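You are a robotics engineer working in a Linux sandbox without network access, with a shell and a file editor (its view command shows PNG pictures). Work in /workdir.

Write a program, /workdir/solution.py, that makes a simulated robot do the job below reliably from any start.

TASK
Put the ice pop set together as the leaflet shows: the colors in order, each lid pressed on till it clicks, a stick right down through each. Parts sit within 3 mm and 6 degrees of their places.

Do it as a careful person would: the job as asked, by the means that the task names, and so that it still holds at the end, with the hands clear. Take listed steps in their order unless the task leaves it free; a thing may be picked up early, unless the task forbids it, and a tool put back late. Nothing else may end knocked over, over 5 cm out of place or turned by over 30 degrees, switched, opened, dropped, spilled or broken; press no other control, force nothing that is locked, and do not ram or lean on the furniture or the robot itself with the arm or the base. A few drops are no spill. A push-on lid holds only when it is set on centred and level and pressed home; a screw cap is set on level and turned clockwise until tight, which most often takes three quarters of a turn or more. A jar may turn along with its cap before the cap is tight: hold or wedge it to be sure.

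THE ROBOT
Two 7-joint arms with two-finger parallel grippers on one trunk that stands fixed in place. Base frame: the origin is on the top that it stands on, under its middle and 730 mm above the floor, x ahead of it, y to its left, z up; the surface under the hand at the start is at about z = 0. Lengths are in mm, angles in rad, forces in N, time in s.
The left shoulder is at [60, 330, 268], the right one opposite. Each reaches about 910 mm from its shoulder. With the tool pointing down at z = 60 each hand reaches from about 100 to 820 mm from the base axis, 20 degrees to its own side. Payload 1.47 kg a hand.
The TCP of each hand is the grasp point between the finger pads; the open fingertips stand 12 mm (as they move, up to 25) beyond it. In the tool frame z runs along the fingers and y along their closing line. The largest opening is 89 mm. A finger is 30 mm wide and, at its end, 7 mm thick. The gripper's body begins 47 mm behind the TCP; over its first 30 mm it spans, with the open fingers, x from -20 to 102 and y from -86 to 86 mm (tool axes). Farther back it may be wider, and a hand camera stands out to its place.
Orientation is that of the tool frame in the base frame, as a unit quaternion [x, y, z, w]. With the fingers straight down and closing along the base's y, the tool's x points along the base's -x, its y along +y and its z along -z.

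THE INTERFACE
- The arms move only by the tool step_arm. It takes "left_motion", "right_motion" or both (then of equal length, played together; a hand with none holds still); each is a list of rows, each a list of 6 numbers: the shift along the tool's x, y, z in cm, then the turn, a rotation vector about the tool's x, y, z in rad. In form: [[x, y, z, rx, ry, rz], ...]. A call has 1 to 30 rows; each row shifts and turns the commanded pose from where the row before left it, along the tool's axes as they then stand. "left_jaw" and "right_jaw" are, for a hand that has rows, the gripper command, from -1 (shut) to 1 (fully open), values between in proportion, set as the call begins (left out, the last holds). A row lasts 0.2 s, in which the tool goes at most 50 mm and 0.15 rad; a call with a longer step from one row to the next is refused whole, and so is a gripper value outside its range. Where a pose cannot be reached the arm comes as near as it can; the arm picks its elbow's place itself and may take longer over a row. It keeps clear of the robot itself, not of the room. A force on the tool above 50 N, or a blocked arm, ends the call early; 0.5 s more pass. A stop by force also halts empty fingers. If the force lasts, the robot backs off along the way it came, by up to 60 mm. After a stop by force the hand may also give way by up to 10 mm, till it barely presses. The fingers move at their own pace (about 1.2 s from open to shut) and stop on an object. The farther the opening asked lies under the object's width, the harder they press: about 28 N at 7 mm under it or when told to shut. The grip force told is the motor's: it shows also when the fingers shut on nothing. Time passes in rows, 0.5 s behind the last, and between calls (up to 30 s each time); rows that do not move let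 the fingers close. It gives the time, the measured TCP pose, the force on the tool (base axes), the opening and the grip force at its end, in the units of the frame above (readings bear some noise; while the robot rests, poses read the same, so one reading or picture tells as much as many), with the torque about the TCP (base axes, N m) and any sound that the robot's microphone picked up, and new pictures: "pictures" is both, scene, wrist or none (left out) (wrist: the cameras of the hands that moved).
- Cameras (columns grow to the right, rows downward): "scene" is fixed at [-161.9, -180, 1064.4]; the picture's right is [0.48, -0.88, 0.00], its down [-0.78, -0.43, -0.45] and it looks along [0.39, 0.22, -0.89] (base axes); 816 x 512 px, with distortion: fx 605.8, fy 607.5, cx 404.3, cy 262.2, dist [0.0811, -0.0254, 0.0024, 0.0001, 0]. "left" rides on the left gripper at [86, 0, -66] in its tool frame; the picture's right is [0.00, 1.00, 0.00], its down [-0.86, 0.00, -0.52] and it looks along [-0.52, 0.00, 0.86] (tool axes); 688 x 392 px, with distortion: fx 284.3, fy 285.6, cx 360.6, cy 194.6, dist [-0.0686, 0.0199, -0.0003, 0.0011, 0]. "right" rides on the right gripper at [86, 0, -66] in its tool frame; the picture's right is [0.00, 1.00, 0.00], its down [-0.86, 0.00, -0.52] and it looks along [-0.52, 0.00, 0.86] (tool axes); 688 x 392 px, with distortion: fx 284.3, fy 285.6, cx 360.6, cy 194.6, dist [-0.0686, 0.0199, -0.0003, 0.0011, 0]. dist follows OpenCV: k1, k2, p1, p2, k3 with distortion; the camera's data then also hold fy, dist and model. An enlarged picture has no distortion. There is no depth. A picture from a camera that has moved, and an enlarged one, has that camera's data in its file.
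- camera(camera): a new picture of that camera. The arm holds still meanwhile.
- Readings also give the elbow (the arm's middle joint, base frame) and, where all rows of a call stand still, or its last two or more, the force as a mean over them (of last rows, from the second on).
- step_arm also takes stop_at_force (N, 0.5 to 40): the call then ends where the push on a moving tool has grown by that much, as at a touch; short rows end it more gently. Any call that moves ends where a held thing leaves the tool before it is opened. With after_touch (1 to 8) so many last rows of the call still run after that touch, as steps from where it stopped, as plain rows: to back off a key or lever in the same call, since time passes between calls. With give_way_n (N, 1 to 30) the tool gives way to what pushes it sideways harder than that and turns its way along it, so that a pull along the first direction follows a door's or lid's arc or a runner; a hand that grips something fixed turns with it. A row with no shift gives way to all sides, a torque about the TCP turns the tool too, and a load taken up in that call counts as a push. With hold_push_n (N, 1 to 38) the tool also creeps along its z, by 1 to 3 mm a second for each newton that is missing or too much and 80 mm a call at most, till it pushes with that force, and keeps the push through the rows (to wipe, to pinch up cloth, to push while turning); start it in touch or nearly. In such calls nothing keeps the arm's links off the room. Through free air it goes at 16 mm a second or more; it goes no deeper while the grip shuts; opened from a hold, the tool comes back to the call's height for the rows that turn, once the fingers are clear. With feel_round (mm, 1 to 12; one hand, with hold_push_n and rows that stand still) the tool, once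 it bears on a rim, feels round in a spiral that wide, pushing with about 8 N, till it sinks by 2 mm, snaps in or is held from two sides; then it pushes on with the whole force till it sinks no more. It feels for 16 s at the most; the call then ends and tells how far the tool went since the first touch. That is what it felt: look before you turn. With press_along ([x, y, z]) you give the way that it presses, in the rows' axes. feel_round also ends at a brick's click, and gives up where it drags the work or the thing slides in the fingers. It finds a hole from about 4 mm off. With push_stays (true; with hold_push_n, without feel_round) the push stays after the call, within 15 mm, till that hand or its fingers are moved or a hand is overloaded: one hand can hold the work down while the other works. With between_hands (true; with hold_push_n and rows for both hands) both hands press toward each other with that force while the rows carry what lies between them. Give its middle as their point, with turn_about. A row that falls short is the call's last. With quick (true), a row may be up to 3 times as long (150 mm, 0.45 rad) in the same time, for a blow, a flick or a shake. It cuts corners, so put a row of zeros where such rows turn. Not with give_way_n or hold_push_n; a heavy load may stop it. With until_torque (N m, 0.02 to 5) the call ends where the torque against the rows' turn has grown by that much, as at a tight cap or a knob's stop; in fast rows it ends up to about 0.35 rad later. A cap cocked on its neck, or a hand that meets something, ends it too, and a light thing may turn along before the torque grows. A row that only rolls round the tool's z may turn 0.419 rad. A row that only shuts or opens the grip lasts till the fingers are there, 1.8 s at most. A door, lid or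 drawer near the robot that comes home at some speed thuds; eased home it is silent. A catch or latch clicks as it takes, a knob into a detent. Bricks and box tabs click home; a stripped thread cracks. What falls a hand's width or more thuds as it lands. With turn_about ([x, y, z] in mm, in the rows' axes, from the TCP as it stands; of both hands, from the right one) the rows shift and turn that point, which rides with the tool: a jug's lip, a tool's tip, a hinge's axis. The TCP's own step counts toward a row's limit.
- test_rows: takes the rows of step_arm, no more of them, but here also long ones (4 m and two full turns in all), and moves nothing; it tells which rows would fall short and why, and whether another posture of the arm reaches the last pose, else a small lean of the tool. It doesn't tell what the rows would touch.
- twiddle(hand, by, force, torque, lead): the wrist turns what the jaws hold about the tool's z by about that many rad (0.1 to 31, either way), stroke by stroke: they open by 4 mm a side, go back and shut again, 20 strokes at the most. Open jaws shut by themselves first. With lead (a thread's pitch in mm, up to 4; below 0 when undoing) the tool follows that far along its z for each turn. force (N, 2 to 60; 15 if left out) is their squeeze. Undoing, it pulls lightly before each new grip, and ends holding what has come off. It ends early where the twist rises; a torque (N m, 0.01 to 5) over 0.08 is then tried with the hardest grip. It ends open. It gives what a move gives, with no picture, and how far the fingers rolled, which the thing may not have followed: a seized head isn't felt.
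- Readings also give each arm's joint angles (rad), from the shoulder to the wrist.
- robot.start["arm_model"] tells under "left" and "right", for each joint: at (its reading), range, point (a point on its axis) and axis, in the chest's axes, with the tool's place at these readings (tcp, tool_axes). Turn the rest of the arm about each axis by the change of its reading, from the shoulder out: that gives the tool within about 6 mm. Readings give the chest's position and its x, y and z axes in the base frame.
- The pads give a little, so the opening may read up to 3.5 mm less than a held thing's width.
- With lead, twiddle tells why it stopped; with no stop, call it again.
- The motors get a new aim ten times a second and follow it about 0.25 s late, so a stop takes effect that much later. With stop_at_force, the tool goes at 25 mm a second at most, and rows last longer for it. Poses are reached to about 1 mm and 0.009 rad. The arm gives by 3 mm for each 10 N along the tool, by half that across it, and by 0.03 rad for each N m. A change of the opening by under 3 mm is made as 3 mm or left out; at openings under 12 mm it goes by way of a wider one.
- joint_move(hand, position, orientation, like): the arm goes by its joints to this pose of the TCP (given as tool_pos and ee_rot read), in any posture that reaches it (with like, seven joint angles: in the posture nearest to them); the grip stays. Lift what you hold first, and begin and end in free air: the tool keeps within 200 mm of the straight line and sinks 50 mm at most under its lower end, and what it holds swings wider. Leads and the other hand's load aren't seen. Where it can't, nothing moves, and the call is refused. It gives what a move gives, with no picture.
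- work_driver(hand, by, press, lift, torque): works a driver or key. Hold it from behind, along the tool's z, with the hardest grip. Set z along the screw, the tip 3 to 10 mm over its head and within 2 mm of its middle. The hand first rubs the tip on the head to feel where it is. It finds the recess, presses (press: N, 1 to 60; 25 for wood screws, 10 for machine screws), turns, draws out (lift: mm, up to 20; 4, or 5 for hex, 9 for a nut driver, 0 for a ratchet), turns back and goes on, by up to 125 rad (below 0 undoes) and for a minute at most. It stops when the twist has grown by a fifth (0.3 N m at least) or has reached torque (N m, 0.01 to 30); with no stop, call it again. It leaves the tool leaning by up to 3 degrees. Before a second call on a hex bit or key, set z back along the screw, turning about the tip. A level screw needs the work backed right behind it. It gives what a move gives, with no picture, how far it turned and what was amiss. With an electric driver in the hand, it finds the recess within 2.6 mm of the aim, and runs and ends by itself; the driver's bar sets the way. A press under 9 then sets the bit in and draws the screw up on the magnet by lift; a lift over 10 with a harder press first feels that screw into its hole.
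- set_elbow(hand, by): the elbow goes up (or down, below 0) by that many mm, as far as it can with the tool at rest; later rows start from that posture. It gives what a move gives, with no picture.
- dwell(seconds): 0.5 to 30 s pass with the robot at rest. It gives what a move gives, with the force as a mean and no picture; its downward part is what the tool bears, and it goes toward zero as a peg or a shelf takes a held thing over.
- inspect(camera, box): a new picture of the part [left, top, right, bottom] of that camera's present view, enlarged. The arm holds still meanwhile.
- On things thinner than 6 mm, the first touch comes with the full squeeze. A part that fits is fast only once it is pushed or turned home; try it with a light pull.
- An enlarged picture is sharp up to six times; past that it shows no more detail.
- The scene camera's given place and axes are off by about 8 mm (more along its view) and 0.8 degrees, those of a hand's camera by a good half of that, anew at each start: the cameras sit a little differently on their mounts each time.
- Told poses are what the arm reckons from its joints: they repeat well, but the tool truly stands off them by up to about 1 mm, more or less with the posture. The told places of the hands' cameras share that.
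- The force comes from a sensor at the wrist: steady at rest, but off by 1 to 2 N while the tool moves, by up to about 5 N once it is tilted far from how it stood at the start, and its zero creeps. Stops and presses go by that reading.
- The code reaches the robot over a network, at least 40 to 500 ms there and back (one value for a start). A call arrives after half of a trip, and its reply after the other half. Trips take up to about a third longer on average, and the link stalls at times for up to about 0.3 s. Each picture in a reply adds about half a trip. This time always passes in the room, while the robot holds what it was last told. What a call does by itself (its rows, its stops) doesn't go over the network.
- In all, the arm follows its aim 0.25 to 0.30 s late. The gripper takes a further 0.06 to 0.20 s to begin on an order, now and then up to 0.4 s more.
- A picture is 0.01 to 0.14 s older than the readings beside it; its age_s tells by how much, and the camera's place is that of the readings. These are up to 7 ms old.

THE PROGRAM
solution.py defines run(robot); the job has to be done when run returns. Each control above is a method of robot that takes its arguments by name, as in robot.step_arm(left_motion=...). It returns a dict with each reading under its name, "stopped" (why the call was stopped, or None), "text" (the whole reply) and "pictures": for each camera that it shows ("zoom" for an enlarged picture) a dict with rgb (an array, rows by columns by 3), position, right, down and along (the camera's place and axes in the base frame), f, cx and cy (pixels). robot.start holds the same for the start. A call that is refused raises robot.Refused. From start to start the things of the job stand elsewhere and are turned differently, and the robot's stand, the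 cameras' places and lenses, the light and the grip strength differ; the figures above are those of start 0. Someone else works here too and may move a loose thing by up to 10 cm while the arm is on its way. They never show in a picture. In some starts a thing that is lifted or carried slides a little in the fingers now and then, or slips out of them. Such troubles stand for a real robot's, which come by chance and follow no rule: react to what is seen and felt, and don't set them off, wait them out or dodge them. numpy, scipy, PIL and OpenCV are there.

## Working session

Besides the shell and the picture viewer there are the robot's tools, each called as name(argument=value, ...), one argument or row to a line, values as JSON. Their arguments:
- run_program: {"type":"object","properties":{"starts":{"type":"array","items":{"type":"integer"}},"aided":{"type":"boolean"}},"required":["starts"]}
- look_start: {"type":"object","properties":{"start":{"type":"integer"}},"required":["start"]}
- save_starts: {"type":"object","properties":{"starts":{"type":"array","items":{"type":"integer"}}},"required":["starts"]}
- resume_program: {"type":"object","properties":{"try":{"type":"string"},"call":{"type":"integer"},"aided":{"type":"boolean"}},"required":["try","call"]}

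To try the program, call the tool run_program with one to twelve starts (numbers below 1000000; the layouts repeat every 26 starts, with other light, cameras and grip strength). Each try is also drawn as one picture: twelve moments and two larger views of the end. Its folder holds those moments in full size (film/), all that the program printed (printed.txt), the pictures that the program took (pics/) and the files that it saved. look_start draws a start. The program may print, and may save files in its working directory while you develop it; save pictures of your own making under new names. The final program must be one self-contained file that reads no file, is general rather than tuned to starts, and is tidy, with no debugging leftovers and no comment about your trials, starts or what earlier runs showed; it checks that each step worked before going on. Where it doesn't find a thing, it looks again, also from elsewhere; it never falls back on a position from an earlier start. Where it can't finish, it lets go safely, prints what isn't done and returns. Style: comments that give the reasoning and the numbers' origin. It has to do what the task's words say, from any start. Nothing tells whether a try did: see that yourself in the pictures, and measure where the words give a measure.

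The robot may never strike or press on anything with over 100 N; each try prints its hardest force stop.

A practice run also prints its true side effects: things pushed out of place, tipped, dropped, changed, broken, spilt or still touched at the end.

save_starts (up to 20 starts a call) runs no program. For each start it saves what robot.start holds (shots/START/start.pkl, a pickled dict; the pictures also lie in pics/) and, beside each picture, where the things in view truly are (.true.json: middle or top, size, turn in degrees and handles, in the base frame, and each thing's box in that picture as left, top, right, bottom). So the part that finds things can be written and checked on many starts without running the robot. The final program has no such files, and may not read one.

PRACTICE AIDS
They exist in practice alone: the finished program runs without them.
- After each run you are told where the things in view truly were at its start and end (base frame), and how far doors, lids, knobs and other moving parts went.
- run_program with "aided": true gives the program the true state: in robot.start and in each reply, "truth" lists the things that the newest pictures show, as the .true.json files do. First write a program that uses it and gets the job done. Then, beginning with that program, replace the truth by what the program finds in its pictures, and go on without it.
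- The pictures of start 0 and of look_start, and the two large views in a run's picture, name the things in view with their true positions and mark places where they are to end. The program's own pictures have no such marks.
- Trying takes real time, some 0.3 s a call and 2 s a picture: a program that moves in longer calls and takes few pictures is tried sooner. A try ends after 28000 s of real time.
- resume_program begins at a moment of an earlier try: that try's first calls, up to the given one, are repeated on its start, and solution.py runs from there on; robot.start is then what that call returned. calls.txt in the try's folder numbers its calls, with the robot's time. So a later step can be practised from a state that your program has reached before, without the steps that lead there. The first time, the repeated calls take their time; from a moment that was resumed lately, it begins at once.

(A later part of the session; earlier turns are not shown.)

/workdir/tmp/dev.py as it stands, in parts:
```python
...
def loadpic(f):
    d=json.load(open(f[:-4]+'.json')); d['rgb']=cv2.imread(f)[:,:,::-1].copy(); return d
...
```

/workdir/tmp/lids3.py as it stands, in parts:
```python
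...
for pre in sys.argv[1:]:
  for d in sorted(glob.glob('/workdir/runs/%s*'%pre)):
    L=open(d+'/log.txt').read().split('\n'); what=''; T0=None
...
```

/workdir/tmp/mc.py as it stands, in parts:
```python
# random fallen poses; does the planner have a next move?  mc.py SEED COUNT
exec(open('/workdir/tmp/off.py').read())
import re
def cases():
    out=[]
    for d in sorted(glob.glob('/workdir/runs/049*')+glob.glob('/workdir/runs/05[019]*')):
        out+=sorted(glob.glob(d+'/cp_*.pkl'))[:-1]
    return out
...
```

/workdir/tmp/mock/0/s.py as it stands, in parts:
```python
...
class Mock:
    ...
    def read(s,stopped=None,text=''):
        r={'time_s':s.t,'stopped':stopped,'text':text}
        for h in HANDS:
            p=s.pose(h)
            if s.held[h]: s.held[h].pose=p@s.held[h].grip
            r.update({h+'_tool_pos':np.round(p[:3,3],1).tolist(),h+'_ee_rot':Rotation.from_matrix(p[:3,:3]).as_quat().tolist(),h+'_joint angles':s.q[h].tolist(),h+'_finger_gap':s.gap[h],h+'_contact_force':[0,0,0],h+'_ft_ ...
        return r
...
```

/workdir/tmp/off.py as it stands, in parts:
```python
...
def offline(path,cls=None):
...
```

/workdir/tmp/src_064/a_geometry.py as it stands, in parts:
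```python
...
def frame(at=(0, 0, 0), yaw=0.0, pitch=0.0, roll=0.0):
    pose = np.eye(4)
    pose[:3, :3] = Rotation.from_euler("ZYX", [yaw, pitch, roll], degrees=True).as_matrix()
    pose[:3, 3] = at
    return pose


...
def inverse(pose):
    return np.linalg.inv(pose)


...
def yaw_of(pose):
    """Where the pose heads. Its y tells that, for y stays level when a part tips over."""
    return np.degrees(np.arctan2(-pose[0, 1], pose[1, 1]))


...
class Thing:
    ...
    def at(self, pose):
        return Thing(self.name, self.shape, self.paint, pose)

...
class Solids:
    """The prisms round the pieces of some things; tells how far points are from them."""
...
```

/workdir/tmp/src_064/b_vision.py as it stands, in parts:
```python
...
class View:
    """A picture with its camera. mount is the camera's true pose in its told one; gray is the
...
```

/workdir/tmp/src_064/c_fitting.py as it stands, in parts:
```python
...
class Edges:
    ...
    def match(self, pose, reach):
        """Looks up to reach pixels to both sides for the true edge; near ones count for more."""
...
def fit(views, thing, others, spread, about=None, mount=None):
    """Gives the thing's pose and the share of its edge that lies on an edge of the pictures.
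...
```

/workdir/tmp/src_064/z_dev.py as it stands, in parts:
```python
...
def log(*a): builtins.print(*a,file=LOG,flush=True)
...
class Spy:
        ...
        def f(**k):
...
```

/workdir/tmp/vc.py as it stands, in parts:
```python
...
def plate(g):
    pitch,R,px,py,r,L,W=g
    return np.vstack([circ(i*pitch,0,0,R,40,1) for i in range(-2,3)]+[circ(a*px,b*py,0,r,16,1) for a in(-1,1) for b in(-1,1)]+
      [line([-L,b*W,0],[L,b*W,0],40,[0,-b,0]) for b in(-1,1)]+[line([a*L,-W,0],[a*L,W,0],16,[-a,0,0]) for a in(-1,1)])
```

```bash
cd /workdir && python tmp/sm.py 065 | grep -v "SEEN\|NUDGE"; python tmp/sm.py 065_start119 | grep "SEEN\|NUDGE" | sed 's/, -\?0.0\]/]/g' | cut -c1-150
```

```text
065_start113:  cal:plate 4 0.97 cal:plate 4 0.97 survey#64 a> a<-30 rP> rM<-15 oM< yM>-23 gM< pM< rL< oL< yL>-30~ yL< gL> pL< i> i> i> i> i>
  low: id stand 0.45/0.47; #511 purple lid 0.43
   t 1314.7 cpu 108
065_start114:  cal:plate 4 0.99 cal:plate 4 0.98 survey#64 a> a> rP< rM< oM< yM> gM< pM< rL> oL> [#373 orange lid misfit] yL> gL>-30~ [#459 green lid DROP] gL<23~ gL< pL>-30~ pL> i> i> i> i> i> [#752 stick misfit]
   t 1144.3 cpu 125
065_start115:  cal:plate 4 0.99 cal:plate 4 0.96 survey#63 a< a>-45~ a> rP< rM> oM<-15 [#232 orange mold missing] oM> yM> gM<-30 pM> rL< oL> yL>-23~ yL< gL<15~ gL< pL> i> i> i> i> i>
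   t 1270.0 cpu 130
065_start116:  cal:plate 4 1.00 cal:plate 4 0.99 survey#68 a> a> rP< rM>-30 oM< yM> gM> pM<15 rL> [#324 red lid missing] rL> [#372 red lid misfit] oL> yL> gL> pL> [#553 purple lid misfit] i>15 i>15 i> i> i>
  low: id rack plate 0.47/0.34; id stand 0.45/0.30
   t 1142.2 cpu 117
065_start117:  cal:plate 4 0.97 cal:plate 4 0.97 survey#65 a>15 a< rP> rM< oM>-15 yM< gM<-30 pM> rL< oL> yL<-23~ yL< [#449 yellow lid missing] yL< gL>-30~ gL< pL> i> i> i> i> [#751 stick misfit] i>
   t 1426.9 cpu 125
065_start118:  cal:plate 4 0.99 cal:plate 4 0.99 survey#71 a< a<-30~ a<-30 rP> [#168 rack plate missing] rP> rM< oM<-15 yM< gM< pM< rL< oL< [#434 orange lid misfit] yL< gL> pL> i> i> i> i> i<
  low: id stand 0.42/0.52; id orange mold 0.47/0.46
   t 1213.3 cpu 125
065_start119:  cal:plate 4 1.00 cal:plate 4 0.85 survey#74 a< a< rP> rM<-30 oM<-30 yM< gM> pM< rL< oL>-30~ oL< [#408 orange lid misfit] [#429 orange lid misfit] yL< [#496 yellow lid misfit] [#517 yellow lid misfit] gL< [#571 green lid misfit] pL>-30~ pL< i> i> i> i> i<
  END #1227 <run_path>.Trouble: off their middles: the red mold by 2.9 mm, the orange mold by 3.4 mm, the yellow mold by 2.2 mm, the purple mold by 2.4 mm
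  low: id orange mold 0.44/0.54; #120 stand 0.35; #120 stand 0.49; #184 red mold 0.47; #184 red mold 0.44; #184 red mold 0.44; #238 yellow mold 0.51; #238 yellow mold 0.49; #300 rack plate 0.45; #300 rack plate 0.42; #303 purple mold 0.46; #402 orange lid 0.52; #402 orange lid 0.53; #402 orange lid 0.26
   t 2019.8 cpu 143
065_start120:  cal:plate 4 0.98 cal:plate 4 0.99 survey#73 a< a< rP> rM<-15 oM<-23 yM< gM< pM< rL> oL>-30~ oL> yL< [#455 yellow lid misfit] gL> pL< i> i< i< i< i<
   t 1177.6 cpu 117
065_start121:  cal:plate 4 0.98 cal:plate 4 0.98 survey#64 a<30! a< rP> rM< oM< yM> gM>15 pM>-15 rL< oL>-30~ oL< yL<-30~ yL< gL<-23~!? gL< pL>-30~ pL< i> i> i> i> i>
  low: id stand 0.36/0.46
   t 1164.0 cpu 122
065_start122:  cal:plate 4 0.99 cal:plate 4 0.99 survey#66 a>-30~ a< a>-15 rP< rM> oM< [#233 orange mold missing] oM< yM>-15 gM> pM>-30 rL> oL> yL> gL> pL> i> i> i> i> i>
  low: id stand 0.44/0.32; id stand 0.40/0.57; #667 stick 0.35
   t 1478.1 cpu 129
  SEEN left [0.96, 0.79] [0.75, 1.34] [-1.16, 1.79] [0.82, 1.35] [-1.91, 2.59] [4.0, 3.82, 3.83, 3.88, 3.74]
  NUDGE yellow lid left [-1.53, -1.18] left [-0.55, -0.08, 0.2] force [0.6, -0.3, 1.2]
  NUDGE purple lid left [-2.2, -1.93] left [0.2, -0.01, 0.2] force [1.0, 0.2, 1.7]
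  SEEN left [0.57, 2.52] [-1.06, 2.02] [0.42, 2.79] [-1.05, 2.16] [0.92, 0.34] [3.93, 3.89, 3.51, 3.98, 3.79]
  NUDGE red lid left [-1.97, 0.27] left [0.13, -0.18, 0.1] force [0.6, -0.5, 1.2]
  NUDGE orange lid left [-1.48, -0.94] left [0.35, -0.06, 0.2] force [0.6, -0.4, 2.2]
  NUDGE yellow lid left [-2.17, 0.14] left [0.17, 0.13, 0.1] force [1.2, 0.5, 1.6]
  NUDGE green lid left [-1.59, -0.95] left [0.06, 0.34, -0.2] force [2.1, 1.3, 4.1]
  SEEN left [0.18, 0.81] [0.24, 0.66] [2.16, -2.01] [1.72, -2.24] [1.73, -1.55] [4.0, 3.62, 3.78, 3.5, 3.63]
  NUDGE yellow lid left [1.52, 1.93] left [-0.25, -0.07] force [-0.1, -0.2, 1.7]
  NUDGE green lid left [1.74, 1.58] left [-0.13, 0.22, -0.1] force [-1.1, -1.0, 2.3]
  NUDGE purple lid left [1.16, 1.54] left [0.02, 0.2, 0.1] force [-0.6, 0.6, 1.5]
  SEEN left [0.16, 2.46] [0.45, 2.25] [0.82, 2.67] [1.88, 2.57] [2.1, 2.57] [3.94, 3.69, 3.64, 4.0, 3.81]
  NUDGE red lid left [-1.76, -0.03] left [0.5, -0.04] force [1.1, 0.9, 1.6]
  NUDGE orange lid left [-1.63, 0.19] left [0.05, 0.43, -0.2] force [1.1, 1.5, 4.3]
  NUDGE yellow lid left [-1.95, 0.43] left [-0.29, -0.1, -0.6] force [2.8, -0.3, 1.8]
  NUDGE green lid left [-1.94, 1.19] left [-0.22, 0.19, -0.3] force [2.6, 0.2, 1.4]
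  NUDGE purple lid left [-1.96, 1.34] left [-0.36, -0.01, -0.4] force [3.6, -0.8, 2.9]
  SEEN left [2.26, -1.03] [1.12, -1.29] [-0.68, -2.25] [-0.03, -2.48] [-0.99, 0.43] [4.0, 3.97, 3.81, 3.42, 3.71]
  NUDGE red lid left [0.65, 1.8] left [0.12, -0.38, 0.2] force [1.2, -0.1, 1.6]
  NUDGE orange lid left [0.92, 0.94] left [0.54, -0.49, 0.1] force [0.9, -0.4, 1.7]
  NUDGE yellow lid left [1.77, -0.38] left [0.39, 0.54] force [0.7, 0.0, 1.5]
  NUDGE green lid left [1.9, 0.13] left [-0.62, 0.67, -0.2] force [1.1, 0.2, 1.2]
  SEEN left [1.62, -1.88] [-0.79, -2.31] [-1.08, -1.7] [-1.1, -0.61] [-1.6, 0.16] [4.0, 3.95, 3.88, 3.68, 3.74]
  NUDGE red lid left [1.45, 1.48] left [0.01, 0.28, -0.1] force [-0.1, 0.3, 1.6]
  NUDGE orange lid left [1.97, -0.5] left [-0.06, -0.3] force [-0.4, 0.3, 1.5]
  NUDGE yellow lid left [1.49, -0.78] left [-0.12, 0.2, -0.3] force [0.7, 0.9, 1.5]
  SEEN left [1.51, 2.46] [2.15, 2.65] [2.07, 0.7] [-0.68, 1.44] [-0.91, 2.2] [3.84, 3.33, 4.0, 3.93, 3.8]
```

```bash
cd /workdir && L=runs/065_start119/log.txt; grep -n "^calibrate\|identify rack\|identify tray" $L | cut -c1-250; grep -h "^calibrate" runs/065_start11[3-8]/log.txt | cut -c1-200; sed -n '/identify rack/,/^calibrate left/p' $L | grep "inspect\|joint l" | cut -c1-150 | tail -9; ls runs/065_start119/pics | head -50 | tr '\n' ' '; cat src/c_fitting.py
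```

```text
32:identify tray 0.79 0.29 [291.4, 56.5, 0.0, -86.7, 0.0, 0.0]
36:identify rack plate 0.61 0.40 [430.4, 109.3, 0.0, 86.2, -0.0, 0.0]
68:calibrate right rack plate 4 1.00 [433.0, 108.0, 0.3, 86.2, 0.0, 0.0] [-2.5, 1.6, 5.2, -0.0, 0.2, -0.3]
83:calibrate left rack plate 4 0.85 [434.4, 106.3, -1.1, 85.5, -0.0, 0.0] [5.6, -1.4, 1.5, 0.2, -0.9, 0.4]
87:identify tray 0.82 0.41 [294.0, 57.3, -0.0, -84.0, 0.0, 0.0]
91:identify rack plate 0.70 0.57 [432.6, 107.7, -0.0, 86.2, -0.0, -0.0]
calibrate right rack plate 4 0.97 [464.9, 76.6, 0.3, 97.0, 0.0, -0.0] [3.1, -0.4, 6.5, 0.2, -0.5, -0.7]
calibrate left rack plate 4 0.97 [464.5, 76.4, 0.1, 97.5, -0.1, -0.0] [-3.1, -1.9, 8.0, -0.3, -0.7, 0.0]
calibrate right rack plate 4 0.99 [111.4, -111.4, -0.6, 86.9, -0.0, -0.0] [1.9, 4.0, 7.6, 0.3, -0.1, 0.3]
calibrate left rack plate 4 0.98 [110.9, -112.2, 0.4, 86.7, -0.0, 0.0] [-2.7, -2.7, 0.2, 0.2, -0.3, -0.0]
calibrate right rack plate 4 0.99 [453.3, 34.6, 0.6, 90.1, 0.1, -0.0] [0.7, 3.6, 2.9, -0.0, 0.2, 0.6]
calibrate left rack plate 4 0.96 [452.5, 35.4, 0.7, 90.0, 0.0, -0.0] [-1.2, 2.9, -7.9, -0.1, -0.3, -0.1]
calibrate right rack plate 4 1.00 [472.4, -98.5, -0.9, 138.7, -0.1, -0.0] [1.0, -0.2, 1.0, -0.1, -0.3, 0.3]
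calibrate left rack plate 4 0.99 [472.2, -98.8, 0.5, 137.8, -0.1, 0.0] [-7.3, 6.2, 2.7, 0.1, -0.2, -0.2]
calibrate right rack plate 4 0.97 [392.7, -39.4, -0.3, 100.1, -0.0, 0.0] [1.6, -3.8, -1.0, 0.1, -0.8, 0.4]
calibrate left rack plate 4 0.97 [392.6, -39.5, 0.3, 100.1, -0.0, 0.0] [-2.2, 0.1, 3.7, 0.3, -0.2, -0.1]
calibrate right rack plate 4 0.99 [445.6, 129.2, 0.3, 84.5, 0.0, -0.0] [-4.3, 1.7, -1.6, -0.2, 0.8, 0.2]
calibrate left rack plate 4 0.99 [445.9, 129.8, 0.4, 83.9, 0.0, -0.0] [4.4, 0.5, 2.9, 0.0, 0.0, -0.0]
   #1209 inspect left [252, 126, 459, 243]
   #1216 t=2004.2 joint l [363.2, 54.8, 192.6] F [0.8, -0.2, 0.9] gap 9.6 q [0.7, 0.12, -0.1, 1.99, 0.25, 1.41, -2.64]   
   #1218 inspect left [112, 6, 604, 285]
   #1219 t=2009.1 joint l [289.1, 24.8, 346.5] F [0.9, 0.1, 1.7] gap 9.6 q [0.91, -0.33, 0.01, 2.04, 0.0, 1.43, -0.82]   
   #1221 inspect left [120, 0, 581, 263]
   #1222 t=2014.5 joint l [225.6, 54.7, 192.3] F [0.6, 0.0, 1.9] gap 9.6 q [1.21, -0.59, 0.06, 2.75, -0.5, 0.91, 1.55]   
   #1224 inspect left [111, 7, 603, 287]
   #1225 t=2018.4 joint l [289.5, 85.2, 345.7] F [0.6, 0.2, 1.3] gap 9.6 q [0.77, -0.48, 0.04, 2.16, 0.01, 1.46, 2.55]   
   #1227 inspect left [137, 0, 601, 265]
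000_left.json 000_left.png 000_right.json 000_right.png 000_scene.json 000_scene.png 002_left.json 002_left.png 005_right.json 005_right.png 013_left.json 013_left.png 017_left.json 017_left.png 020_left.json 020_left.png 024_left.json 024_left.png 035_right.json 035_right.png 039_right.json 039_right.png 042_right.json 042_right.png 047_right.json 047_right.png 051_zoom.json 051_zoom.png 054_zoom.json 054_zoom.png 058_zoom.json 058_zoom.png 062_zoom.json 062_zoom.png 073_zoom.json 073_zoom.png 077_zoom.json 077_zoom.png 080_zoom.json 080_zoom.png 084_zoom.json 084_zoom.png 088_left.json 088_left.png 094_right.json 094_right.png 1001_zoom.json 1001_zoom.png 1004_zoom.json 1004_zoom.png 

# ---------------------------------------------------------------------------------------------
# Measuring: a part's edges are fitted to those in the pictures
# ---------------------------------------------------------------------------------------------

def sample(image, pixels, outside=0.0):
    """The image at an array of pixels (rows x columns x 2), interpolated."""
    return cv2.remap(image, pixels.astype(np.float32), None, cv2.INTER_LINEAR,
                     borderMode=cv2.BORDER_CONSTANT, borderValue=[outside] * 4)


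class Edges:
    """Points on the edges that a view should show of a thing: where they lie on the thing, the
    way inward in the picture and the paint that lies that way."""

    def __init__(self, view, thing, others):
        shape, pose = thing.shape, thing.pose
        eye_level = carry(inverse(pose), view.eye)[2]
        loops = [(paint, loop, False) for paint, loop in shape.marks if loop[0, 2] < eye_level]
        for piece in shape.pieces if shape.silhouette else ():
            pixels = view.project(carry(pose, piece.corners)).astype(np.float32)
            order = cv2.convexHull(pixels, clockwise=True, returnPoints=False)[:, 0]
            loops.append((thing.paint if shape.silhouette == "own" else "any", piece.corners[order], True))
        covered = view.draw(shape, pose)
        for other in others.things if thing.paint in COLOURS else ():
            if other.paint == thing.paint:      # a lid has no outline against its mold
                covered |= view.silhouette(other)
        itself = Solids([thing])
        self.scale = view.scale_at(thing.middle)
        spacing = max(1.0, 3.0 / self.scale)
        points, normals, paints = [np.zeros((0, 3))], [np.zeros((0, 2))], []
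        for paint, loop, is_silhouette in loops:
            loop = np.vstack([loop, loop[:1]])
            run = np.r_[0, np.cumsum(np.linalg.norm(np.diff(loop, axis=0), axis=1))]
            stops = np.arange(spacing / 2, run[-1], max(spacing, run[-1] / 300))
            here, ahead = (np.column_stack([np.interp(stops + by, run, c) for c in loop.T])
                           for by in (0, 0.02))
            pixels = view.project(carry(pose, here))
            way = view.project(carry(pose, ahead)) - pixels
            inward = unit(way)[:, ::-1] * (1, -1)
            keep = view.inside(pixels, 6) & (sample(view.clear.astype(np.uint8), pixels[None])[0] > 0)
            keep &= np.linalg.norm(way, axis=1) > 0.004 * self.scale      # not end on
            if is_silhouette:
                keep &= sample(covered, (pixels - 2.5 * inward)[None])[0] == 0
            elif paint == "any":
                keep &= ~itself.hide(carry(pose, here), view.eye, margin=-0.3)
            points.append(here[keep])
            normals.append(inward[keep])
            paints += [paint] * int(keep.sum())
        points, normals = np.vstack(points), np.vstack(normals)
        keep = ~others.hide(carry(pose, points), view.eye)
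        if shape.blind:
            keep &= ~shape.blind(points)
        self.view, self.points, self.normals = view, points[keep], normals[keep]
        self.paints = np.array(paints, dtype=str)[keep]

    def steps(self, pixels, blur, coarse=False):
        """By how much the paint rises inward, at rows of trial pixels for the points."""
        rise = np.zeros(pixels.shape[:2], np.float32)
        for paint in set(self.paints):
            mine = self.paints == paint
            slopes = sample(self.view.slopes(paint, blur, coarse), pixels[:, mine])
            half = slopes.shape[2] // 2
            across = (slopes[..., :half] * self.normals[mine, :1]
                      + slopes[..., half:] * self.normals[mine, 1:])
            rise[:, mine] = across[..., 0] if half == 1 else np.linalg.norm(across, axis=2)
        return rise

    def match(self, pose, reach):
        """Looks up to reach pixels to both sides for the true edge; near ones count for more."""
        pixels = self.view.project(carry(pose, self.points))
        offsets = np.arange(-reach - 1, reach + 1.01, 0.5)
        rise = self.steps(pixels + offsets[:, None, None] * self.normals, 0.8)
        before, here, after = rise[:-2], rise[1:-1], rise[2:]
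        merit = here * ((here >= before) & (here > after)) / (1 + (offsets[1:-1, None] / reach * 2) ** 2)
        pick = merit.argmax(0), np.arange(len(pixels))
        bend = np.minimum(before[pick] - 2 * here[pick] + after[pick], -1e-6)
        found = offsets[1:-1][pick[0]] + 0.25 * (before[pick] - after[pick]) / bend
        self.found = pixels + np.clip(found, -reach - 1, reach + 1)[:, None] * self.normals
        self.weight = smoothstep(here[pick], 0.02, 0.08) * (merit[pick] > 0)

    def misses(self, pose, inset=0.0):
        offsets = self.view.project(carry(pose, self.points)) - self.found
        return (offsets * self.normals).sum(1) + inset * self.scale


class Doubt:
    """How far a thing may be from its pose: standard deviations along and round the axes of a
    frame. By default that is the thing's own frame."""

    def __init__(self, thing, spread, about=None):
        self.spread = np.maximum(np.array(spread, float), 1e-3)
        self.about = thing.pose if about is None else about
        self.within = inverse(self.about) @ thing.pose

    def pose(self, step):
        return self.about @ screw(step) @ self.within


def painted(view, thing, others):
    """The share of the thing's outline that has its paint 2 mm farther in."""
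    edges = Edges(view, thing, others)
    pixels = view.project(carry(thing.pose, edges.points)) + 2 * edges.scale * edges.normals
    return sample(view.likeness(thing.paint), pixels[None]).mean() if len(pixels) else 0.0


def importance(slopes):
    """Shares for edge points, from how far each unknown moves each of them across its edge. Half goes
    by leverage: the few points on a stick's tip tell its swing, which all the others do not."""
    leverage = (slopes * np.linalg.solve(slopes.T @ slopes + 0.1 * len(slopes) * np.eye(slopes.shape[1]),
                                         slopes.T).T).sum(1) + 1e-9
    return (1 / len(slopes) + leverage / leverage.sum()) / 2


def snap(edges, doubt):
    """The step within the doubt that lays most edge points on edges: a random search that
    narrows round its best, on ever sharper pictures. It needs no close first guess."""
    random = np.random.default_rng(0)
    best = np.zeros(6)
    for narrowing in (1.6, 0.45, 0.15):
        def pixels_at(step):
            return edges.view.project(carry(doubt.pose(step), edges.points))
        pixels = pixels_at(best)
        flow = np.array([pixels_at(best + 0.1 * change) - pixels for change in np.diag(doubt.spread)]) * 10
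        trials = random.normal(0, narrowing, (900, 6)) * (np.arange(900) > 0)[:, None]
        blur = np.clip(0.2 * narrowing * np.sqrt((flow ** 2).sum((0, 2)).mean()), 1.0, 8.0)
        rise = edges.steps(pixels + np.tensordot(trials, flow, 1), round(blur), coarse=True)
        doubtful = ((best / doubt.spread + trials) ** 2).sum(1)
        merit = np.sqrt(np.maximum(rise, 0)) @ importance((flow * edges.normals).sum(2).T)
        best = best + trials[(merit - 0.002 * doubtful).argmax()] * doubt.spread
    return best


def fit(views, thing, others, spread, about=None, mount=None):
    """Gives the thing's pose and the share of its edge that lies on an edge of the pictures.
    With mount, the camera's mount is fitted as well and comes as a third result."""
    doubt = Doubt(thing, spread, about)
    # The unknowns: the pose; how far bevels and blur set the edges in, which would otherwise pass
    # for distance; and the mount.
    scale = np.r_[doubt.spread, 0.3, [3.0] * 3, [0.6] * 3][:7 if mount is None else 13]
    state = np.zeros(len(scale))
    groups = []
    for view in views:
        edges = Edges(view, thing, others)
        if len(edges.points) >= 15:
            loose = doubt if mount is None else Doubt(thing, (5, 5, 3, 0.5, 0.5, 1.5))
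            step = snap(edges, loose)
            edges = Edges(view, thing.at(loose.pose(step)), others)
            if len(edges.points) >= 15:
                edges.match(loose.pose(step), 4)
                groups.append(edges)
                state[:6] = step if mount is None else 0

    def misses(state):
        if mount is not None:
            for view in views:
                view.remount(mount @ screw(state[7:]))
        pose = doubt.pose(state[:6])
        return np.concatenate([edges.misses(pose, state[6]) for edges in groups])

    def slopes(state):
        moved = np.column_stack([misses(state + 0.01 * change) for change in np.diag(scale)])
        return (moved - misses(state)[:, None]) * 100

    for tolerances in ((6, 3, 1.5), (1.5, 1, 0.8), (0.8, 0.8, 0.8)):
        if groups:
            # Neighbouring points err together, by the pixel and by the model's faults alike.
            weight = np.concatenate([edges.weight / (2.5 + (0.5 * edges.scale) ** 2) for edges in groups])
            for tolerance in tolerances:
                slope, now = slopes(state), misses(state)
                trust = weight / (1 + (now / tolerance) ** 2)
                state = state - scale * np.linalg.solve(slope.T * trust @ slope + np.eye(len(scale)),
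                                                        slope.T * trust @ now + state / scale)
            misses(state)
        pose = doubt.pose(state[:6])
        groups = [edges for edges in (Edges(edges.view, thing.at(pose), others) for edges in groups)
                  if len(edges.points)]
        for edges in groups:
            edges.match(pose, 3)
    found = [edges.weight * (abs(edges.misses(pose, state[6])) < 0.8 + 0.2 * edges.scale) for edges in groups]
    share = np.concatenate(found) @ importance(slopes(state)[:, :6]) if found else 0.0
    return (pose, share) + (() if mount is None else (mount @ screw(state[7:]),))
```

```bash
cd /workdir && cat tmp/off.py; sed -n '/^class View/,/^    def likeness/p' src/b_vision.py | head -90; sed -n '/def zoom/,/^    def [a-y]/p' src/f_robot.py; sed -n 69,83p runs/065_start119/log.txt | cut -c1-140; python - <<'E'
import cv2,numpy as np
im=[cv2.imread('/workdir/runs/065_start119/pics/%03d_zoom.png'%n) for n in (73,77,80,84)]
im=[cv2.resize(i,(688,392)) for i in im]
cv2.imwrite('/workdir/tmp/a.png',np.vstack([np.hstack(im[:2]),np.hstack(im[2:])]))
E
```

```text
# offline workplace from a checkpoint
exec(open('/workdir/tmp/dev.py').read())
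def offline(path,cls=None):
    S=pickle.load(open(path,'rb'))
    class R:
        class Refused(Exception): pass
        start=dict(S['start'])
    R.start.update(S['readings'])
    w=(cls or Assembly)(R); w.sides=S['sides']
    for t,(n,p,s) in zip(w.things,S['things']): t.pose,t.seated=p,s
    for t,(b,f) in zip(w.things,S.get('more',[])): t.base,t.former=b and w.things[b],f
    w.stands=[w.things[k] for k in S['stands']]; w.floor=85
    d=os.path.dirname(path)
    for a,m in zip(w.arms,S['mounts']):
        a.mount=m; a.view=View(loadpic(sorted(glob.glob(d+'/pics/*_%s.png'%a.hand))[-1]),m,10)
    return w
def P(p): return np.round(np.r_[p[:3,3],Rotation.from_matrix(p[:3,:3]).as_euler('ZYX',degrees=True)]).astype(int).tolist()
class View:
    """A picture with its camera. mount is the camera's true pose in its told one; gray is the
    table's colour, which a wide picture measures for itself."""

    def __init__(self, picture, mount, gap, gray=None, robot=(), arm=None):
        self.arm = arm
        self.robot = list(robot)        # the robot's own links as they stood, which may be in view
        self.told = np.eye(4)
        axes = np.column_stack([picture[name] for name in ("right", "down", "along")])
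        self.told[:3, :3] = Rotation.from_matrix(axes).as_matrix()
        self.told[:3, 3] = picture["position"]
        self.focal = np.array([picture["f"], picture.get("fy", picture["f"])])
        self.centre = np.array([picture["cx"], picture["cy"]])
        self.lens = np.array(picture.get("dist", np.zeros(5)), float)
        self.height, self.width = picture["rgb"].shape[:2]
        self.remount(mount)
        self.mask_fingers(gap)
        rgb = cv2.GaussianBlur(picture["rgb"].astype(np.float32), (0, 0), 0.8)
        self.gray = self._table_colour(rgb) if gray is None else gray
        self.rgb = rgb / self.gray.astype(np.float32)          # the table is now about (1, 1, 1)
        self.hue, self.saturation, self.value = cv2.split(cv2.cvtColor(self.rgb, cv2.COLOR_RGB2HSV))

    def remount(self, mount):
        self.pose = self.told @ mount
        self.eye = self.pose[:3, 3]

    def mask_fingers(self, gap):
        fingers = self.draw(finger_shape(gap), self.told @ inverse(TOOL_TO_CAMERA))
        self.clear = ~cv2.dilate(fingers, np.ones((3, 3)), iterations=int(self.focal[0] / 40)).astype(bool)

    def with_gap(self, gap):
        view = copy.copy(self)
        view.mask_fingers(gap)
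        return view

    def from_tool(self, tool):
        """The same camera with the tool elsewhere, to tell what it would see from there."""
        view = copy.copy(self)
        view.told = tool @ TOOL_TO_CAMERA
        view.remount(np.eye(4))
        return view

    def sees(self, points, obstacles, step):
        pixels = self.project(points)
        seen = sample(self.clear.astype(np.uint8), pixels[None])[0] > 0
        seen[seen] = ~obstacles.hide(points[seen], self.eye, step)
        return seen

    def _table_colour(self, rgb):
        """The table is the commonest gray; the paper is twice as light, the fingers are black."""
        pixels = rgb[self.clear][::7]
        top = pixels.max(1)
        grays = pixels[(np.ptp(pixels, axis=1) < 0.26 * top) & (top > 45) & (top < 165)]
        if len(grays) < 100:
            return np.full(3, 100.0)
        level = grays.mean(1)
        return np.median(grays[abs(level / np.percentile(level, 40) - 1) < 0.25], axis=0)

    def project(self, points):
        local = (points - self.eye) @ self.pose[:3, :3]
        x, y = np.moveaxis(local[..., :2] / np.maximum(local[..., 2:], 5.0), -1, 0)
        k1, k2, p1, p2 = self.lens[:4]
        r = np.minimum(x * x + y * y, 2.5)      # the lens formula holds within the picture only
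        gain = 1 + r * (k1 + r * k2)
        bent = np.stack([x * gain + 2 * p1 * x * y * (r < 2.5) + p2 * (r + 2 * x * x) * (r < 2.5),
                         y * gain + p1 * (r + 2 * y * y) * (r < 2.5) + 2 * p2 * x * y * (r < 2.5)], -1)
        return bent * self.focal + self.centre

    def onto(self, pixels, z):
        """Where the pixels' rays meet the level z."""
        matrix = np.array([[self.focal[0], 0, self.centre[0]], [0, self.focal[1], self.centre[1]],
                           [0, 0, 1]])
        flat = cv2.undistortPoints(np.array(pixels, float).reshape(-1, 1, 2), matrix, self.lens)
        rays = np.c_[flat[:, 0], np.ones(len(flat))] @ self.pose[:3, :3].T
        return self.eye + rays * ((z - self.eye[2]) / np.minimum(rays[:, 2], -1e-3))[:, None]

    def inside(self, pixels, margin=0):
        return ((pixels >= margin) & (pixels <= (self.width - 1 - margin,
                                                 self.height - 1 - margin))).all(-1)

    def scale_at(self, point):
        """Pixels to the mm at that point."""
        return self.focal[0] / max((point - self.eye) @ self.pose[:3, 2], 30.0)

    def draw(self, shape, pose, window=None):
        """The shape's silhouette as a mask of the picture, or of a (left, top, right, bottom)."""
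        left, top, right, bottom = window or (0, 0, self.width, self.height)
        mask = np.zeros((bottom - top, right - left), np.uint8)
        loops = [(piece.corners, 1) for piece in shape.pieces] + [(h, 0) for h in shape.holes]
        for corners, paint in loops:
    def zoom(self, arm, points, margin):
        """An enlarged picture of these points and margin mm around them; None if out of view."""
        self.settle()
        wide = arm.view.from_tool(arm.pose)
        wide.remount(arm.mount)
        pixels = wide.project(points)
        border = margin * wide.scale_at(points.mean(0)) + 5
        size = np.array([wide.width, wide.height])
        low, high = np.clip([pixels.min(0) - border, pixels.max(0) + border], 0, size - 1)
        if (high - low < 12).any():
            return None
        # The enlarged picture has the wide one's shape; more than six times shows nothing new.
        half = size * np.clip(((high - low) / size).max(), 1 / 6, 1) / 2
        middle = np.clip((low + high) / 2, half, size - half)
        window = [int(v) for v in (*np.ceil(middle - half), *np.floor(middle + half))]
        picture = self.robot.inspect(camera=arm.hand, box=window)["pictures"]["zoom"]
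        return View(picture, arm.mount, arm.gap, arm.view.gray, self.links(arm), arm)

    def stations(self, arm, poses):
   #49 t=124.7 joint r [568.0, -297.7, 400.4] F [0.1, 0.1, 0.7] gap 10.4 q [0.2, 0.32, -0.03, 1.13, -0.23, 1.86, 1.44]   
   #50 t=127.0 joint r [301.2, -612.2, 499.1] F [0.0, 0.3, 0.6] gap 10.4 q [-0.74, -0.12, -0.04, 1.36, -0.12, 1.99, 0.73]   
   #51 t=129.9 joint r [22.2, -547.2, 540.8] F [0.2, 0.5, 0.4] gap 10.4 q [-1.73, -0.55, -0.01, 1.58, -0.0, 2.12, 0.0]   
   #52 t=132.9 joint l [98.1, 695.2, 506.9] F [0.3, 0.3, -0.1] gap 9.2 q [-1.48, -0.06, -0.02, 1.26, 0.05, 2.08, -0.91]   
   #53 t=135.7 joint l [416.3, 524.9, 447.7] F [0.2, 0.3, -0.4] gap 9.2 q [-0.58, 0.09, 0.01, 1.26, 0.1, 2.06, -1.82]   
   #54 t=138.7 joint l [451.9, 139.9, 383.4] F [0.6, 0.2, -0.3] gap 9.2 q [0.33, 0.26, 0.03, 1.25, 0.16, 2.04, -2.74]   
   #55 t=140.9 joint l [515.0, 108.0, 253.2] F [0.0, -0.4, -0.6] gap 9.2 q [0.34, 0.48, 0.05, 1.31, 0.14, 1.76, -2.76]   
   #57 inspect left [217, 56, 504, 219]
   #58 t=145.5 joint l [427.6, 77.4, 265.4] F [-0.1, 0.2, -0.1] gap 9.2 q [0.55, -0.1, 0.05, 2.05, 0.0, 1.2, -1.15]   
   #60 inspect left [129, 0, 578, 256]
   #61 t=150.7 joint l [351.6, 108.2, 253.4] F [0.4, 0.5, 0.2] gap 9.2 q [0.77, -0.61, 0.03, 2.62, -0.39, 0.85, 1.01]   
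   #63 inspect left [218, 56, 505, 219]
   #64 t=155.2 joint l [428.0, 138.7, 265.0] F [0.8, 0.4, -0.4] gap 9.2 q [0.44, -0.2, 0.04, 2.15, 0.01, 1.2, 2.22]   
   #66 inspect left [147, 0, 597, 256]
calibrate left rack plate 4 0.85 [434.4, 106.3, -1.1, 85.5, -0.0, 0.0] [5.6, -1.4, 1.5, 0.2, -0.9, 0.4]
```

View /workdir/tmp/a.png

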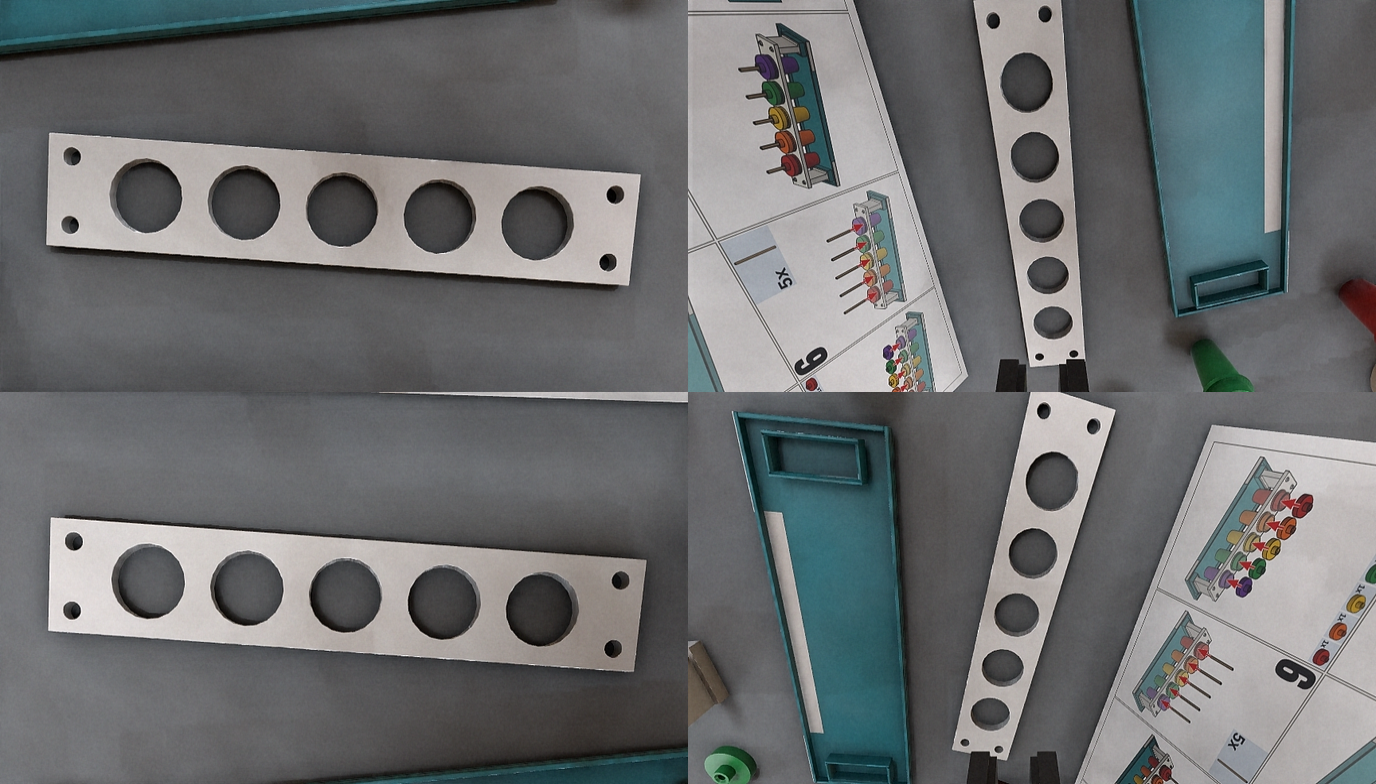

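```bash
cd /workdir && cat > tmp/recal.py <<'E'
import sys,re,glob
exec(open('/workdir/tmp/off.py').read())
def M(p): return np.round(np.r_[p[:3,3],Rotation.from_matrix(p[:3,:3]).as_euler('ZYX',degrees=True)],2).tolist()
for d in sorted(sum((glob.glob('/workdir/runs/%s*'%a) for a in sys.argv[1:]),[])):
    cp=sorted(glob.glob(d+'/cp_*.pkl'),key=lambda f:int(f.split('_')[-1][:-4]))[0]
    w=offline(cp); L=open(d+'/log.txt').read().split('\n')
    cal=[l for l in L if l.startswith('calibrate')]
    if len(cal)!=2 or any('plate 4' not in c for c in cal): continue
    zs=sorted(glob.glob(d+'/pics/*_zoom.png'),key=lambda f:int(os.path.basename(f).split('_')[0]))[:8]
    first=[l for l in L if l.startswith('identify rack')][0]; v=eval(first[first.index('['):]); start=frame(v[:3],*v[3:])
    for k,arm in enumerate(w.arms[::-1]):
        mount=np.eye(4); w.plate.pose=start
        views=[View(loadpic(f),mount,10,arm.view.gray) for f in zs[4*k:4*k+4]]
        out=[]
        for it in range(3):
            pose,share,m2=fit(views,w.plate,Solids([w.board,w.tray]+w.fixed),(10,10,.7,.1,.1,2),mount=mount)
            mount=m2; w.plate.pose=frame((*pose[:2,3],0),yaw_of(pose))
            print(d[-8:],arm.hand,it,'%.2f'%share,M(pose)[:4],M(mount))
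        start=w.plate.pose
E
python tmp/recal.py 065_start119 065_start118 2>&1 | tail -20; grep "^measure.*share" runs/065_start119/log.txt | sed -n 1,200p | awk '{print}' | grep -v "rack\|tray" | sed -n 1,12p | cut -c1-170
```

```text
start118 right 0 0.99 [445.65, 129.2, 0.32, 84.54] [-4.35, 1.6, -1.61, -0.19, 0.82, 0.19]
start118 right 1 0.98 [445.63, 129.19, 0.35, 84.83] [-4.82, 1.64, -1.63, -0.45, 0.95, 0.19]
start118 right 2 0.98 [445.63, 129.19, 0.35, 84.98] [-4.98, 1.61, -1.64, -0.59, 1.01, 0.19]
start118 left 0 0.99 [445.86, 129.81, 0.36, 83.9] [4.43, 0.54, 2.9, -0.01, 0.05, -0.02]
start118 left 1 0.99 [445.86, 129.81, 0.35, 83.86] [4.52, 0.6, 2.94, 0.02, 0.02, -0.01]
start118 left 2 0.99 [445.86, 129.82, 0.35, 83.84] [4.52, 0.6, 2.94, 0.04, 0.02, -0.01]
start119 right 0 1.00 [432.98, 108.01, 0.31, 86.17] [-2.5, 1.61, 5.25, -0.01, 0.23, -0.27]
start119 right 1 1.00 [432.98, 108.01, 0.32, 86.26] [-2.75, 1.59, 5.26, -0.08, 0.29, -0.27]
start119 right 2 1.00 [432.99, 108.01, 0.33, 86.32] [-2.84, 1.53, 5.25, -0.14, 0.31, -0.28]
start119 left 0 0.84 [434.41, 106.25, -1.1, 85.53] [5.6, -1.31, 1.59, 0.19, -0.91, 0.46]
start119 left 1 0.84 [434.4, 106.24, -1.08, 85.12] [6.13, -1.27, 1.68, 0.57, -1.07, 0.46]
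start119 left 2 0.84 [434.4, 106.24, -1.07, 84.74] [6.26, -1.27, 1.69, 0.93, -1.16, 0.46]
measure stand share 0.68 pose [499.1, 353.0, -0.1, 26.5, -0.0, 0.0] change [-1.6, -2.5, -0.1, 0.7, -0.0, 0.0]
measure stand share 0.68 pose [499.0, 353.1, -0.2, 26.5, -0.0, 0.0] change [-1.6, -2.4, -0.2, 0.7, -0.0, 0.0]
measure stand share 0.73 pose [498.5, 352.7, -0.2, 26.3, -0.0, 0.0] change [-0.6, -0.0, -0.2, -0.3, -0.0, 0.0]
measure stand share 0.73 pose [498.5, 352.7, -0.2, 26.3, -0.0, 0.0] change [-0.6, -0.0, -0.2, -0.3, -0.0, 0.0]
measure stand share 0.80 pose [313.8, 194.5, 100.9, 95.3, 1.3, 0.4] change [0.0, 2.5, 0.0, -0.6, -0.3, 0.9]
measure stand share 0.78 pose [312.1, 194.3, 98.3, 95.6, 1.3, 1.6] change [0.7, 2.4, -2.6, -0.3, -1.5, 0.9]
measure stand share 0.70 pose [322.9, 195.3, 96.1, 95.4, 1.4, -8.1] change [-1.1, 2.4, -5.2, -0.3, 8.3, 1.1]
measure stand share 0.80 pose [280.7, 191.6, 3.9, 95.6, -0.0, 0.0] change [0.8, 0.2, -0.1, 0.8, -0.0, 0.0]
measure stand share 0.79 pose [280.7, 191.6, 3.9, 95.6, -0.0, 0.0] change [0.8, 0.2, -0.1, 0.8, -0.0, 0.0]
measure stand share 0.69 pose [162.9, 0.6, -0.1, -163.6, 0.0, -0.0] change [1.6, 1.3, -0.1, 0.0, 0.0, -0.0]
measure stand share 0.69 pose [162.9, 0.6, -0.1, -163.7, 0.0, -0.0] change [1.6, 1.3, -0.1, -0.0, 0.0, 0.0]
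measure stand share 0.75 pose [162.3, 0.1, -0.1, -163.8, 0.0, 0.0] change [0.6, 0.3, -0.1, -0.1, 0.0, 0.0]
```

```bash
cd /workdir && cat > tmp/recal2.py <<'E'
import sys,re,glob
exec(open('/workdir/tmp/off.py').read())
def M(p): return np.round(np.r_[p[:3,3],Rotation.from_matrix(p[:3,:3]).as_euler('ZYX',degrees=True)],2).tolist()
d='/workdir/runs/065_start119'; w=offline(d+'/cp_074.pkl'); arm=w.arms[0]
fs=[d+'/pics/%03d_zoom.png'%n for n in (73,77,80,84)]
for leave in (0,1,2,3,None):
    w.plate.pose=frame((433,108,0),86.2)
    views=[View(loadpic(f),np.eye(4),10,arm.view.gray) for k,f in enumerate(fs) if k!=leave]
    pose,share,m=fit(views,w.plate,Solids([w.board,w.tray]),(10,10,.7,.1,.1,2),mount=np.eye(4))
    print(leave,'%.2f'%share,M(pose)[:4],M(m))
    for f in fs:
        p,s=fit([View(loadpic(f),m,10,arm.view.gray)],w.plate.at(pose),Solids([w.board,w.tray]),(4,4,4,.1,.1,2)); print('     ','%.2f'%s,M(inverse(pose)@p)[:4])
E
python tmp/recal2.py; cat runs/065_start119/pics/0{73,77,80,84}_zoom.json | tr -d ' \n' | cut -c1-1500; echo; sed -n '/def settle/,/^    def [a-y]/p;/def go(/,/^    def [a-y]/p;/def jump/,/^    def [a-y]/p' src/f_robot.py; sed -n 70,86p runs/065_start119/calls.txt | cut -c1-260
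```

```text
0 0.88 [434.52, 105.7, -1.44, 85.54] [5.17, -1.51, 2.71, 0.09, -0.77, 0.49]
      0.99 [1.22, 0.52, -1.55, 0.26]
      1.00 [0.88, -0.33, -0.57, -0.1]
      0.99 [-0.59, 0.02, 0.04, 0.04]
      1.00 [0.49, 0.18, -0.79, -0.1]
1 0.96 [434.26, 105.99, -2.08, 85.95] [3.11, -0.72, 2.69, -0.14, -0.51, 0.59]
      0.99 [0.24, -0.04, -0.77, 0.11]
      1.00 [0.7, -1.44, 0.05, -0.17]
      0.99 [-0.18, -0.01, 0.79, -0.09]
      1.00 [-0.07, 0.61, 0.06, -0.18]
2 0.98 [434.66, 106.96, -0.57, 85.19] [2.03, -0.15, 0.48, 0.73, -0.34, 0.58]
      0.99 [0.25, 0.01, -0.09, 0.04]
      1.00 [-0.82, -0.14, 0.71, -0.08]
      0.99 [-2.24, 0.62, 1.51, -0.16]
      1.00 [-0.25, 0.23, 0.71, -0.09]
3 0.89 [434.48, 106.0, 0.15, 86.96] [4.27, -2.73, 0.18, -1.15, -0.5, 0.23]
      0.99 [0.24, 0.18, -0.91, 0.1]
      1.00 [-0.22, -1.06, 0.0, -0.32]
      0.99 [-0.19, 0.14, 0.64, -0.09]
      1.00 [0.83, 1.0, 0.09, -0.28]
None 0.84 [434.41, 106.25, -1.1, 85.53] [5.6, -1.31, 1.59, 0.19, -0.91, 0.46]
      0.99 [0.34, 0.11, -0.74, 0.14]
      1.00 [0.06, -0.76, 0.17, -0.25]
      0.99 [-0.82, 0.12, 0.83, -0.07]
      1.00 [0.13, 0.38, 0.03, -0.24]
{"position":[464.5,107.7,350.7],"right":[0.0011,1.0,0.0013],"down":[0.9942,-0.0012,0.1071],"along":[0.1071,0.0011,-0.9942],"f":660.7,"cx":345.0,"cy":330.8,"age_s":0.09}{"position":[412.6,-7.9,332.5],"right":[-0.9848,0.1736,-0.0014],"down":[0.148,0.8441,0.5155],"along":[0.0906,0.5074,-0.8569],"f":410.4,"cx":356.3,"cy":296.1,"age_s":0.092}{"position":[402.2,107.0,350.8],"right":[-0.0036,-1.0,-0.0003],"down":[-0.9939,0.0035,0.1101],"along":[-0.1101,0.0006,-0.9939],"f":661.1,"cx":342.5,"cy":330.8,"age_s":0.101}{"position":[412.4,223.1,331.9],"right":[0.9844,0.1762,-0.0013],"down":[0.1517,-0.8428,0.5164],"along":[0.0899,-0.5086,-0.8563],"f":411.5,"cx":327.3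,"cy":296.1,"age_s":0.087}

    def go(self, arm, pose, postures=None):
        """Travels there once the other arm has made way for that, or for these postures."""
        self.park(self.other(arm), arm.kinematics.solve(pose)[0] if postures is None else postures)
        self.travel(arm, pose)

    # Looking -----------------------------------------------------------------------------------

    def settle(self):
    def settle(self):
        """A picture is older than its camera's told place, so the arm has to be still."""
        if not self.at_rest:
            self.call("dwell", seconds=0.5)

    def look(self, arm):
70 192.8 s joint_move
71 195.0 s joint_move
72 198.2 s joint_move
73 199.5 s dwell
74 199.8 s camera
75 203.1 s step_arm
76 206.7 s joint_move
77 208.7 s joint_move
78 210.9 s joint_move
79 212.1 s dwell
80 212.5 s inspect
81 214.1 s joint_move
82 214.4 s test_rows
83 216.0 s step_arm
84 217.5 s step_arm
85 217.8 s inspect
86 221.2 s step_arm
```

```bash
cd /workdir && cat > tmp/ystat.py <<'E'
import sys,glob,re,numpy as np,pickle
rows=[]
for d in sorted(sum((glob.glob('/workdir/runs/%s*'%a) for a in sys.argv[1:]),[])):
    try: L=open(d+'/log.txt').read().split('\n')
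    except FileNotFoundError: continue
    cal={l.split()[1]:float(l.split(' [')[0].split()[-1]) for l in L if l.startswith('calibrate')}
    ys={'left':[], 'right':[]}; mis={'left':0,'right':0}; first=False
    for l in L:
        m=re.match(r'PLAN (.*) (left|right) tilt (\S+)',l)
        if m: name,hand,tilt=m.groups(); first=True
        if 'lid does not go' in l or 'did not click' in l: mis[hand]+=1
        m=re.match(r'measure (.*) share (\S+) pose (\[.*\]) change (\[.*\])',l)
        if m and first and m.group(1)==name:
            p,c=eval(m.group(3)),eval(m.group(4))
            if p[2]>85 and float(m.group(2))>0.6: ys[hand].append((name.split()[-1],c[1])); first=False
    for h in ys:
        if h in cal and ys[h]:
            v=np.array([y for _,y in ys[h]]); rows.append((d,h,cal[h],np.median(v),v.std(),len(v),mis[h],ys[h]))
pickle.dump(rows,open('/workdir/tmp/ystat.pkl','wb'))
a=np.array([r[2:7] for r in rows]); print(len(rows),'median y: mean %.2f sd %.2f; within sd %.2f'%(a[:,1].mean(),a[:,1].std(),np.median(a[:,2])))
for lo,hi in((0,.3),(.3,.6),(.6,1),(1,1.5),(1.5,9)):
    k=(abs(a[:,1])>=lo)&(abs(a[:,1])<hi); print(lo,hi,k.sum(),'lid misfits/hand %.2f'%a[k,4].mean(),'cal %.3f'%a[k,0].mean())
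for r in sorted(rows,key=lambda r:-abs(r[3]))[:10]: print(r[0][-12:],r[1],r[2],'%.2f %.2f'%r[3:5],r[5:7],[y for _,y in r[7]][:10])
import collections; D=collections.defaultdict(list)
for r in rows:
    for n,y in r[7]: D[n].append(y-r[3])
for n in D: print(n,len(D[n]),'%.2f %.2f max %.1f'%(np.mean(D[n]),np.std(D[n]),np.abs(D[n]).max()))
E
python tmp/ystat.py 04 05 063 065
```

```text
187 median y: mean 0.21 sd 0.54; within sd 0.24
0 0.3 70 lid misfits/hand 0.49 cal 0.976
0.3 0.6 57 lid misfits/hand 0.23 cal 0.975
0.6 1 44 lid misfits/hand 0.18 cal 0.979
1 1.5 14 lid misfits/hand 0.07 cal 0.979
1.5 9 2 lid misfits/hand 4.00 cal 0.890
065_start119 left 0.85 2.50 0.61 (9, 5) [2.5, 2.4, 2.9, 2.5, 2.5, 0.7, 2.7, 2.6, 2.0]
/045_start48 left 0.93 1.50 0.43 (15, 3) [2.0, 1.4, 2.2, 1.5, 1.1, 2.0, 1.6, 1.4, 2.5, 0.8]
/053_start84 right 0.99 1.30 0.00 (1, 0) [1.3]
/040_start40 left 0.99 1.20 0.23 (11, 0) [1.1, 1.7, 1.3, 1.6, 1.2, 1.3, 1.5, 1.1, 1.0, 1.0]
/049_start75 left 0.97 1.20 0.20 (6, 0) [1.0, 1.6, 1.1, 1.2, 1.4, 1.2]
/049_start77 left 0.97 1.20 0.26 (8, 0) [0.6, 0.9, 1.3, 1.3, 1.2, 1.5, 1.1, 1.2]
/050_start86 left 0.98 1.20 0.39 (5, 0) [0.4, 1.2, 1.0, 1.4, 1.5]
/053_start71 left 0.97 -1.20 0.00 (1, 0) [-1.2]
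/047_start57 left 0.98 1.15 0.17 (8, 1) [1.3, 1.4, 1.1, 0.9, 1.2, 1.2, 1.0, 0.9]
/047_start53 left 0.96 1.10 0.18 (10, 0) [1.2, 1.0, 1.3, 1.0, 1.1, 1.1, 0.7, 1.2, 0.9, 1.3]
stand 226 -0.03 0.43 max 1.2
plate 95 -0.03 0.29 max 0.9
mold 467 -0.00 0.32 max 1.3
lid 491 0.00 0.31 max 2.1
stick 370 0.01 0.20 max 1.1
```

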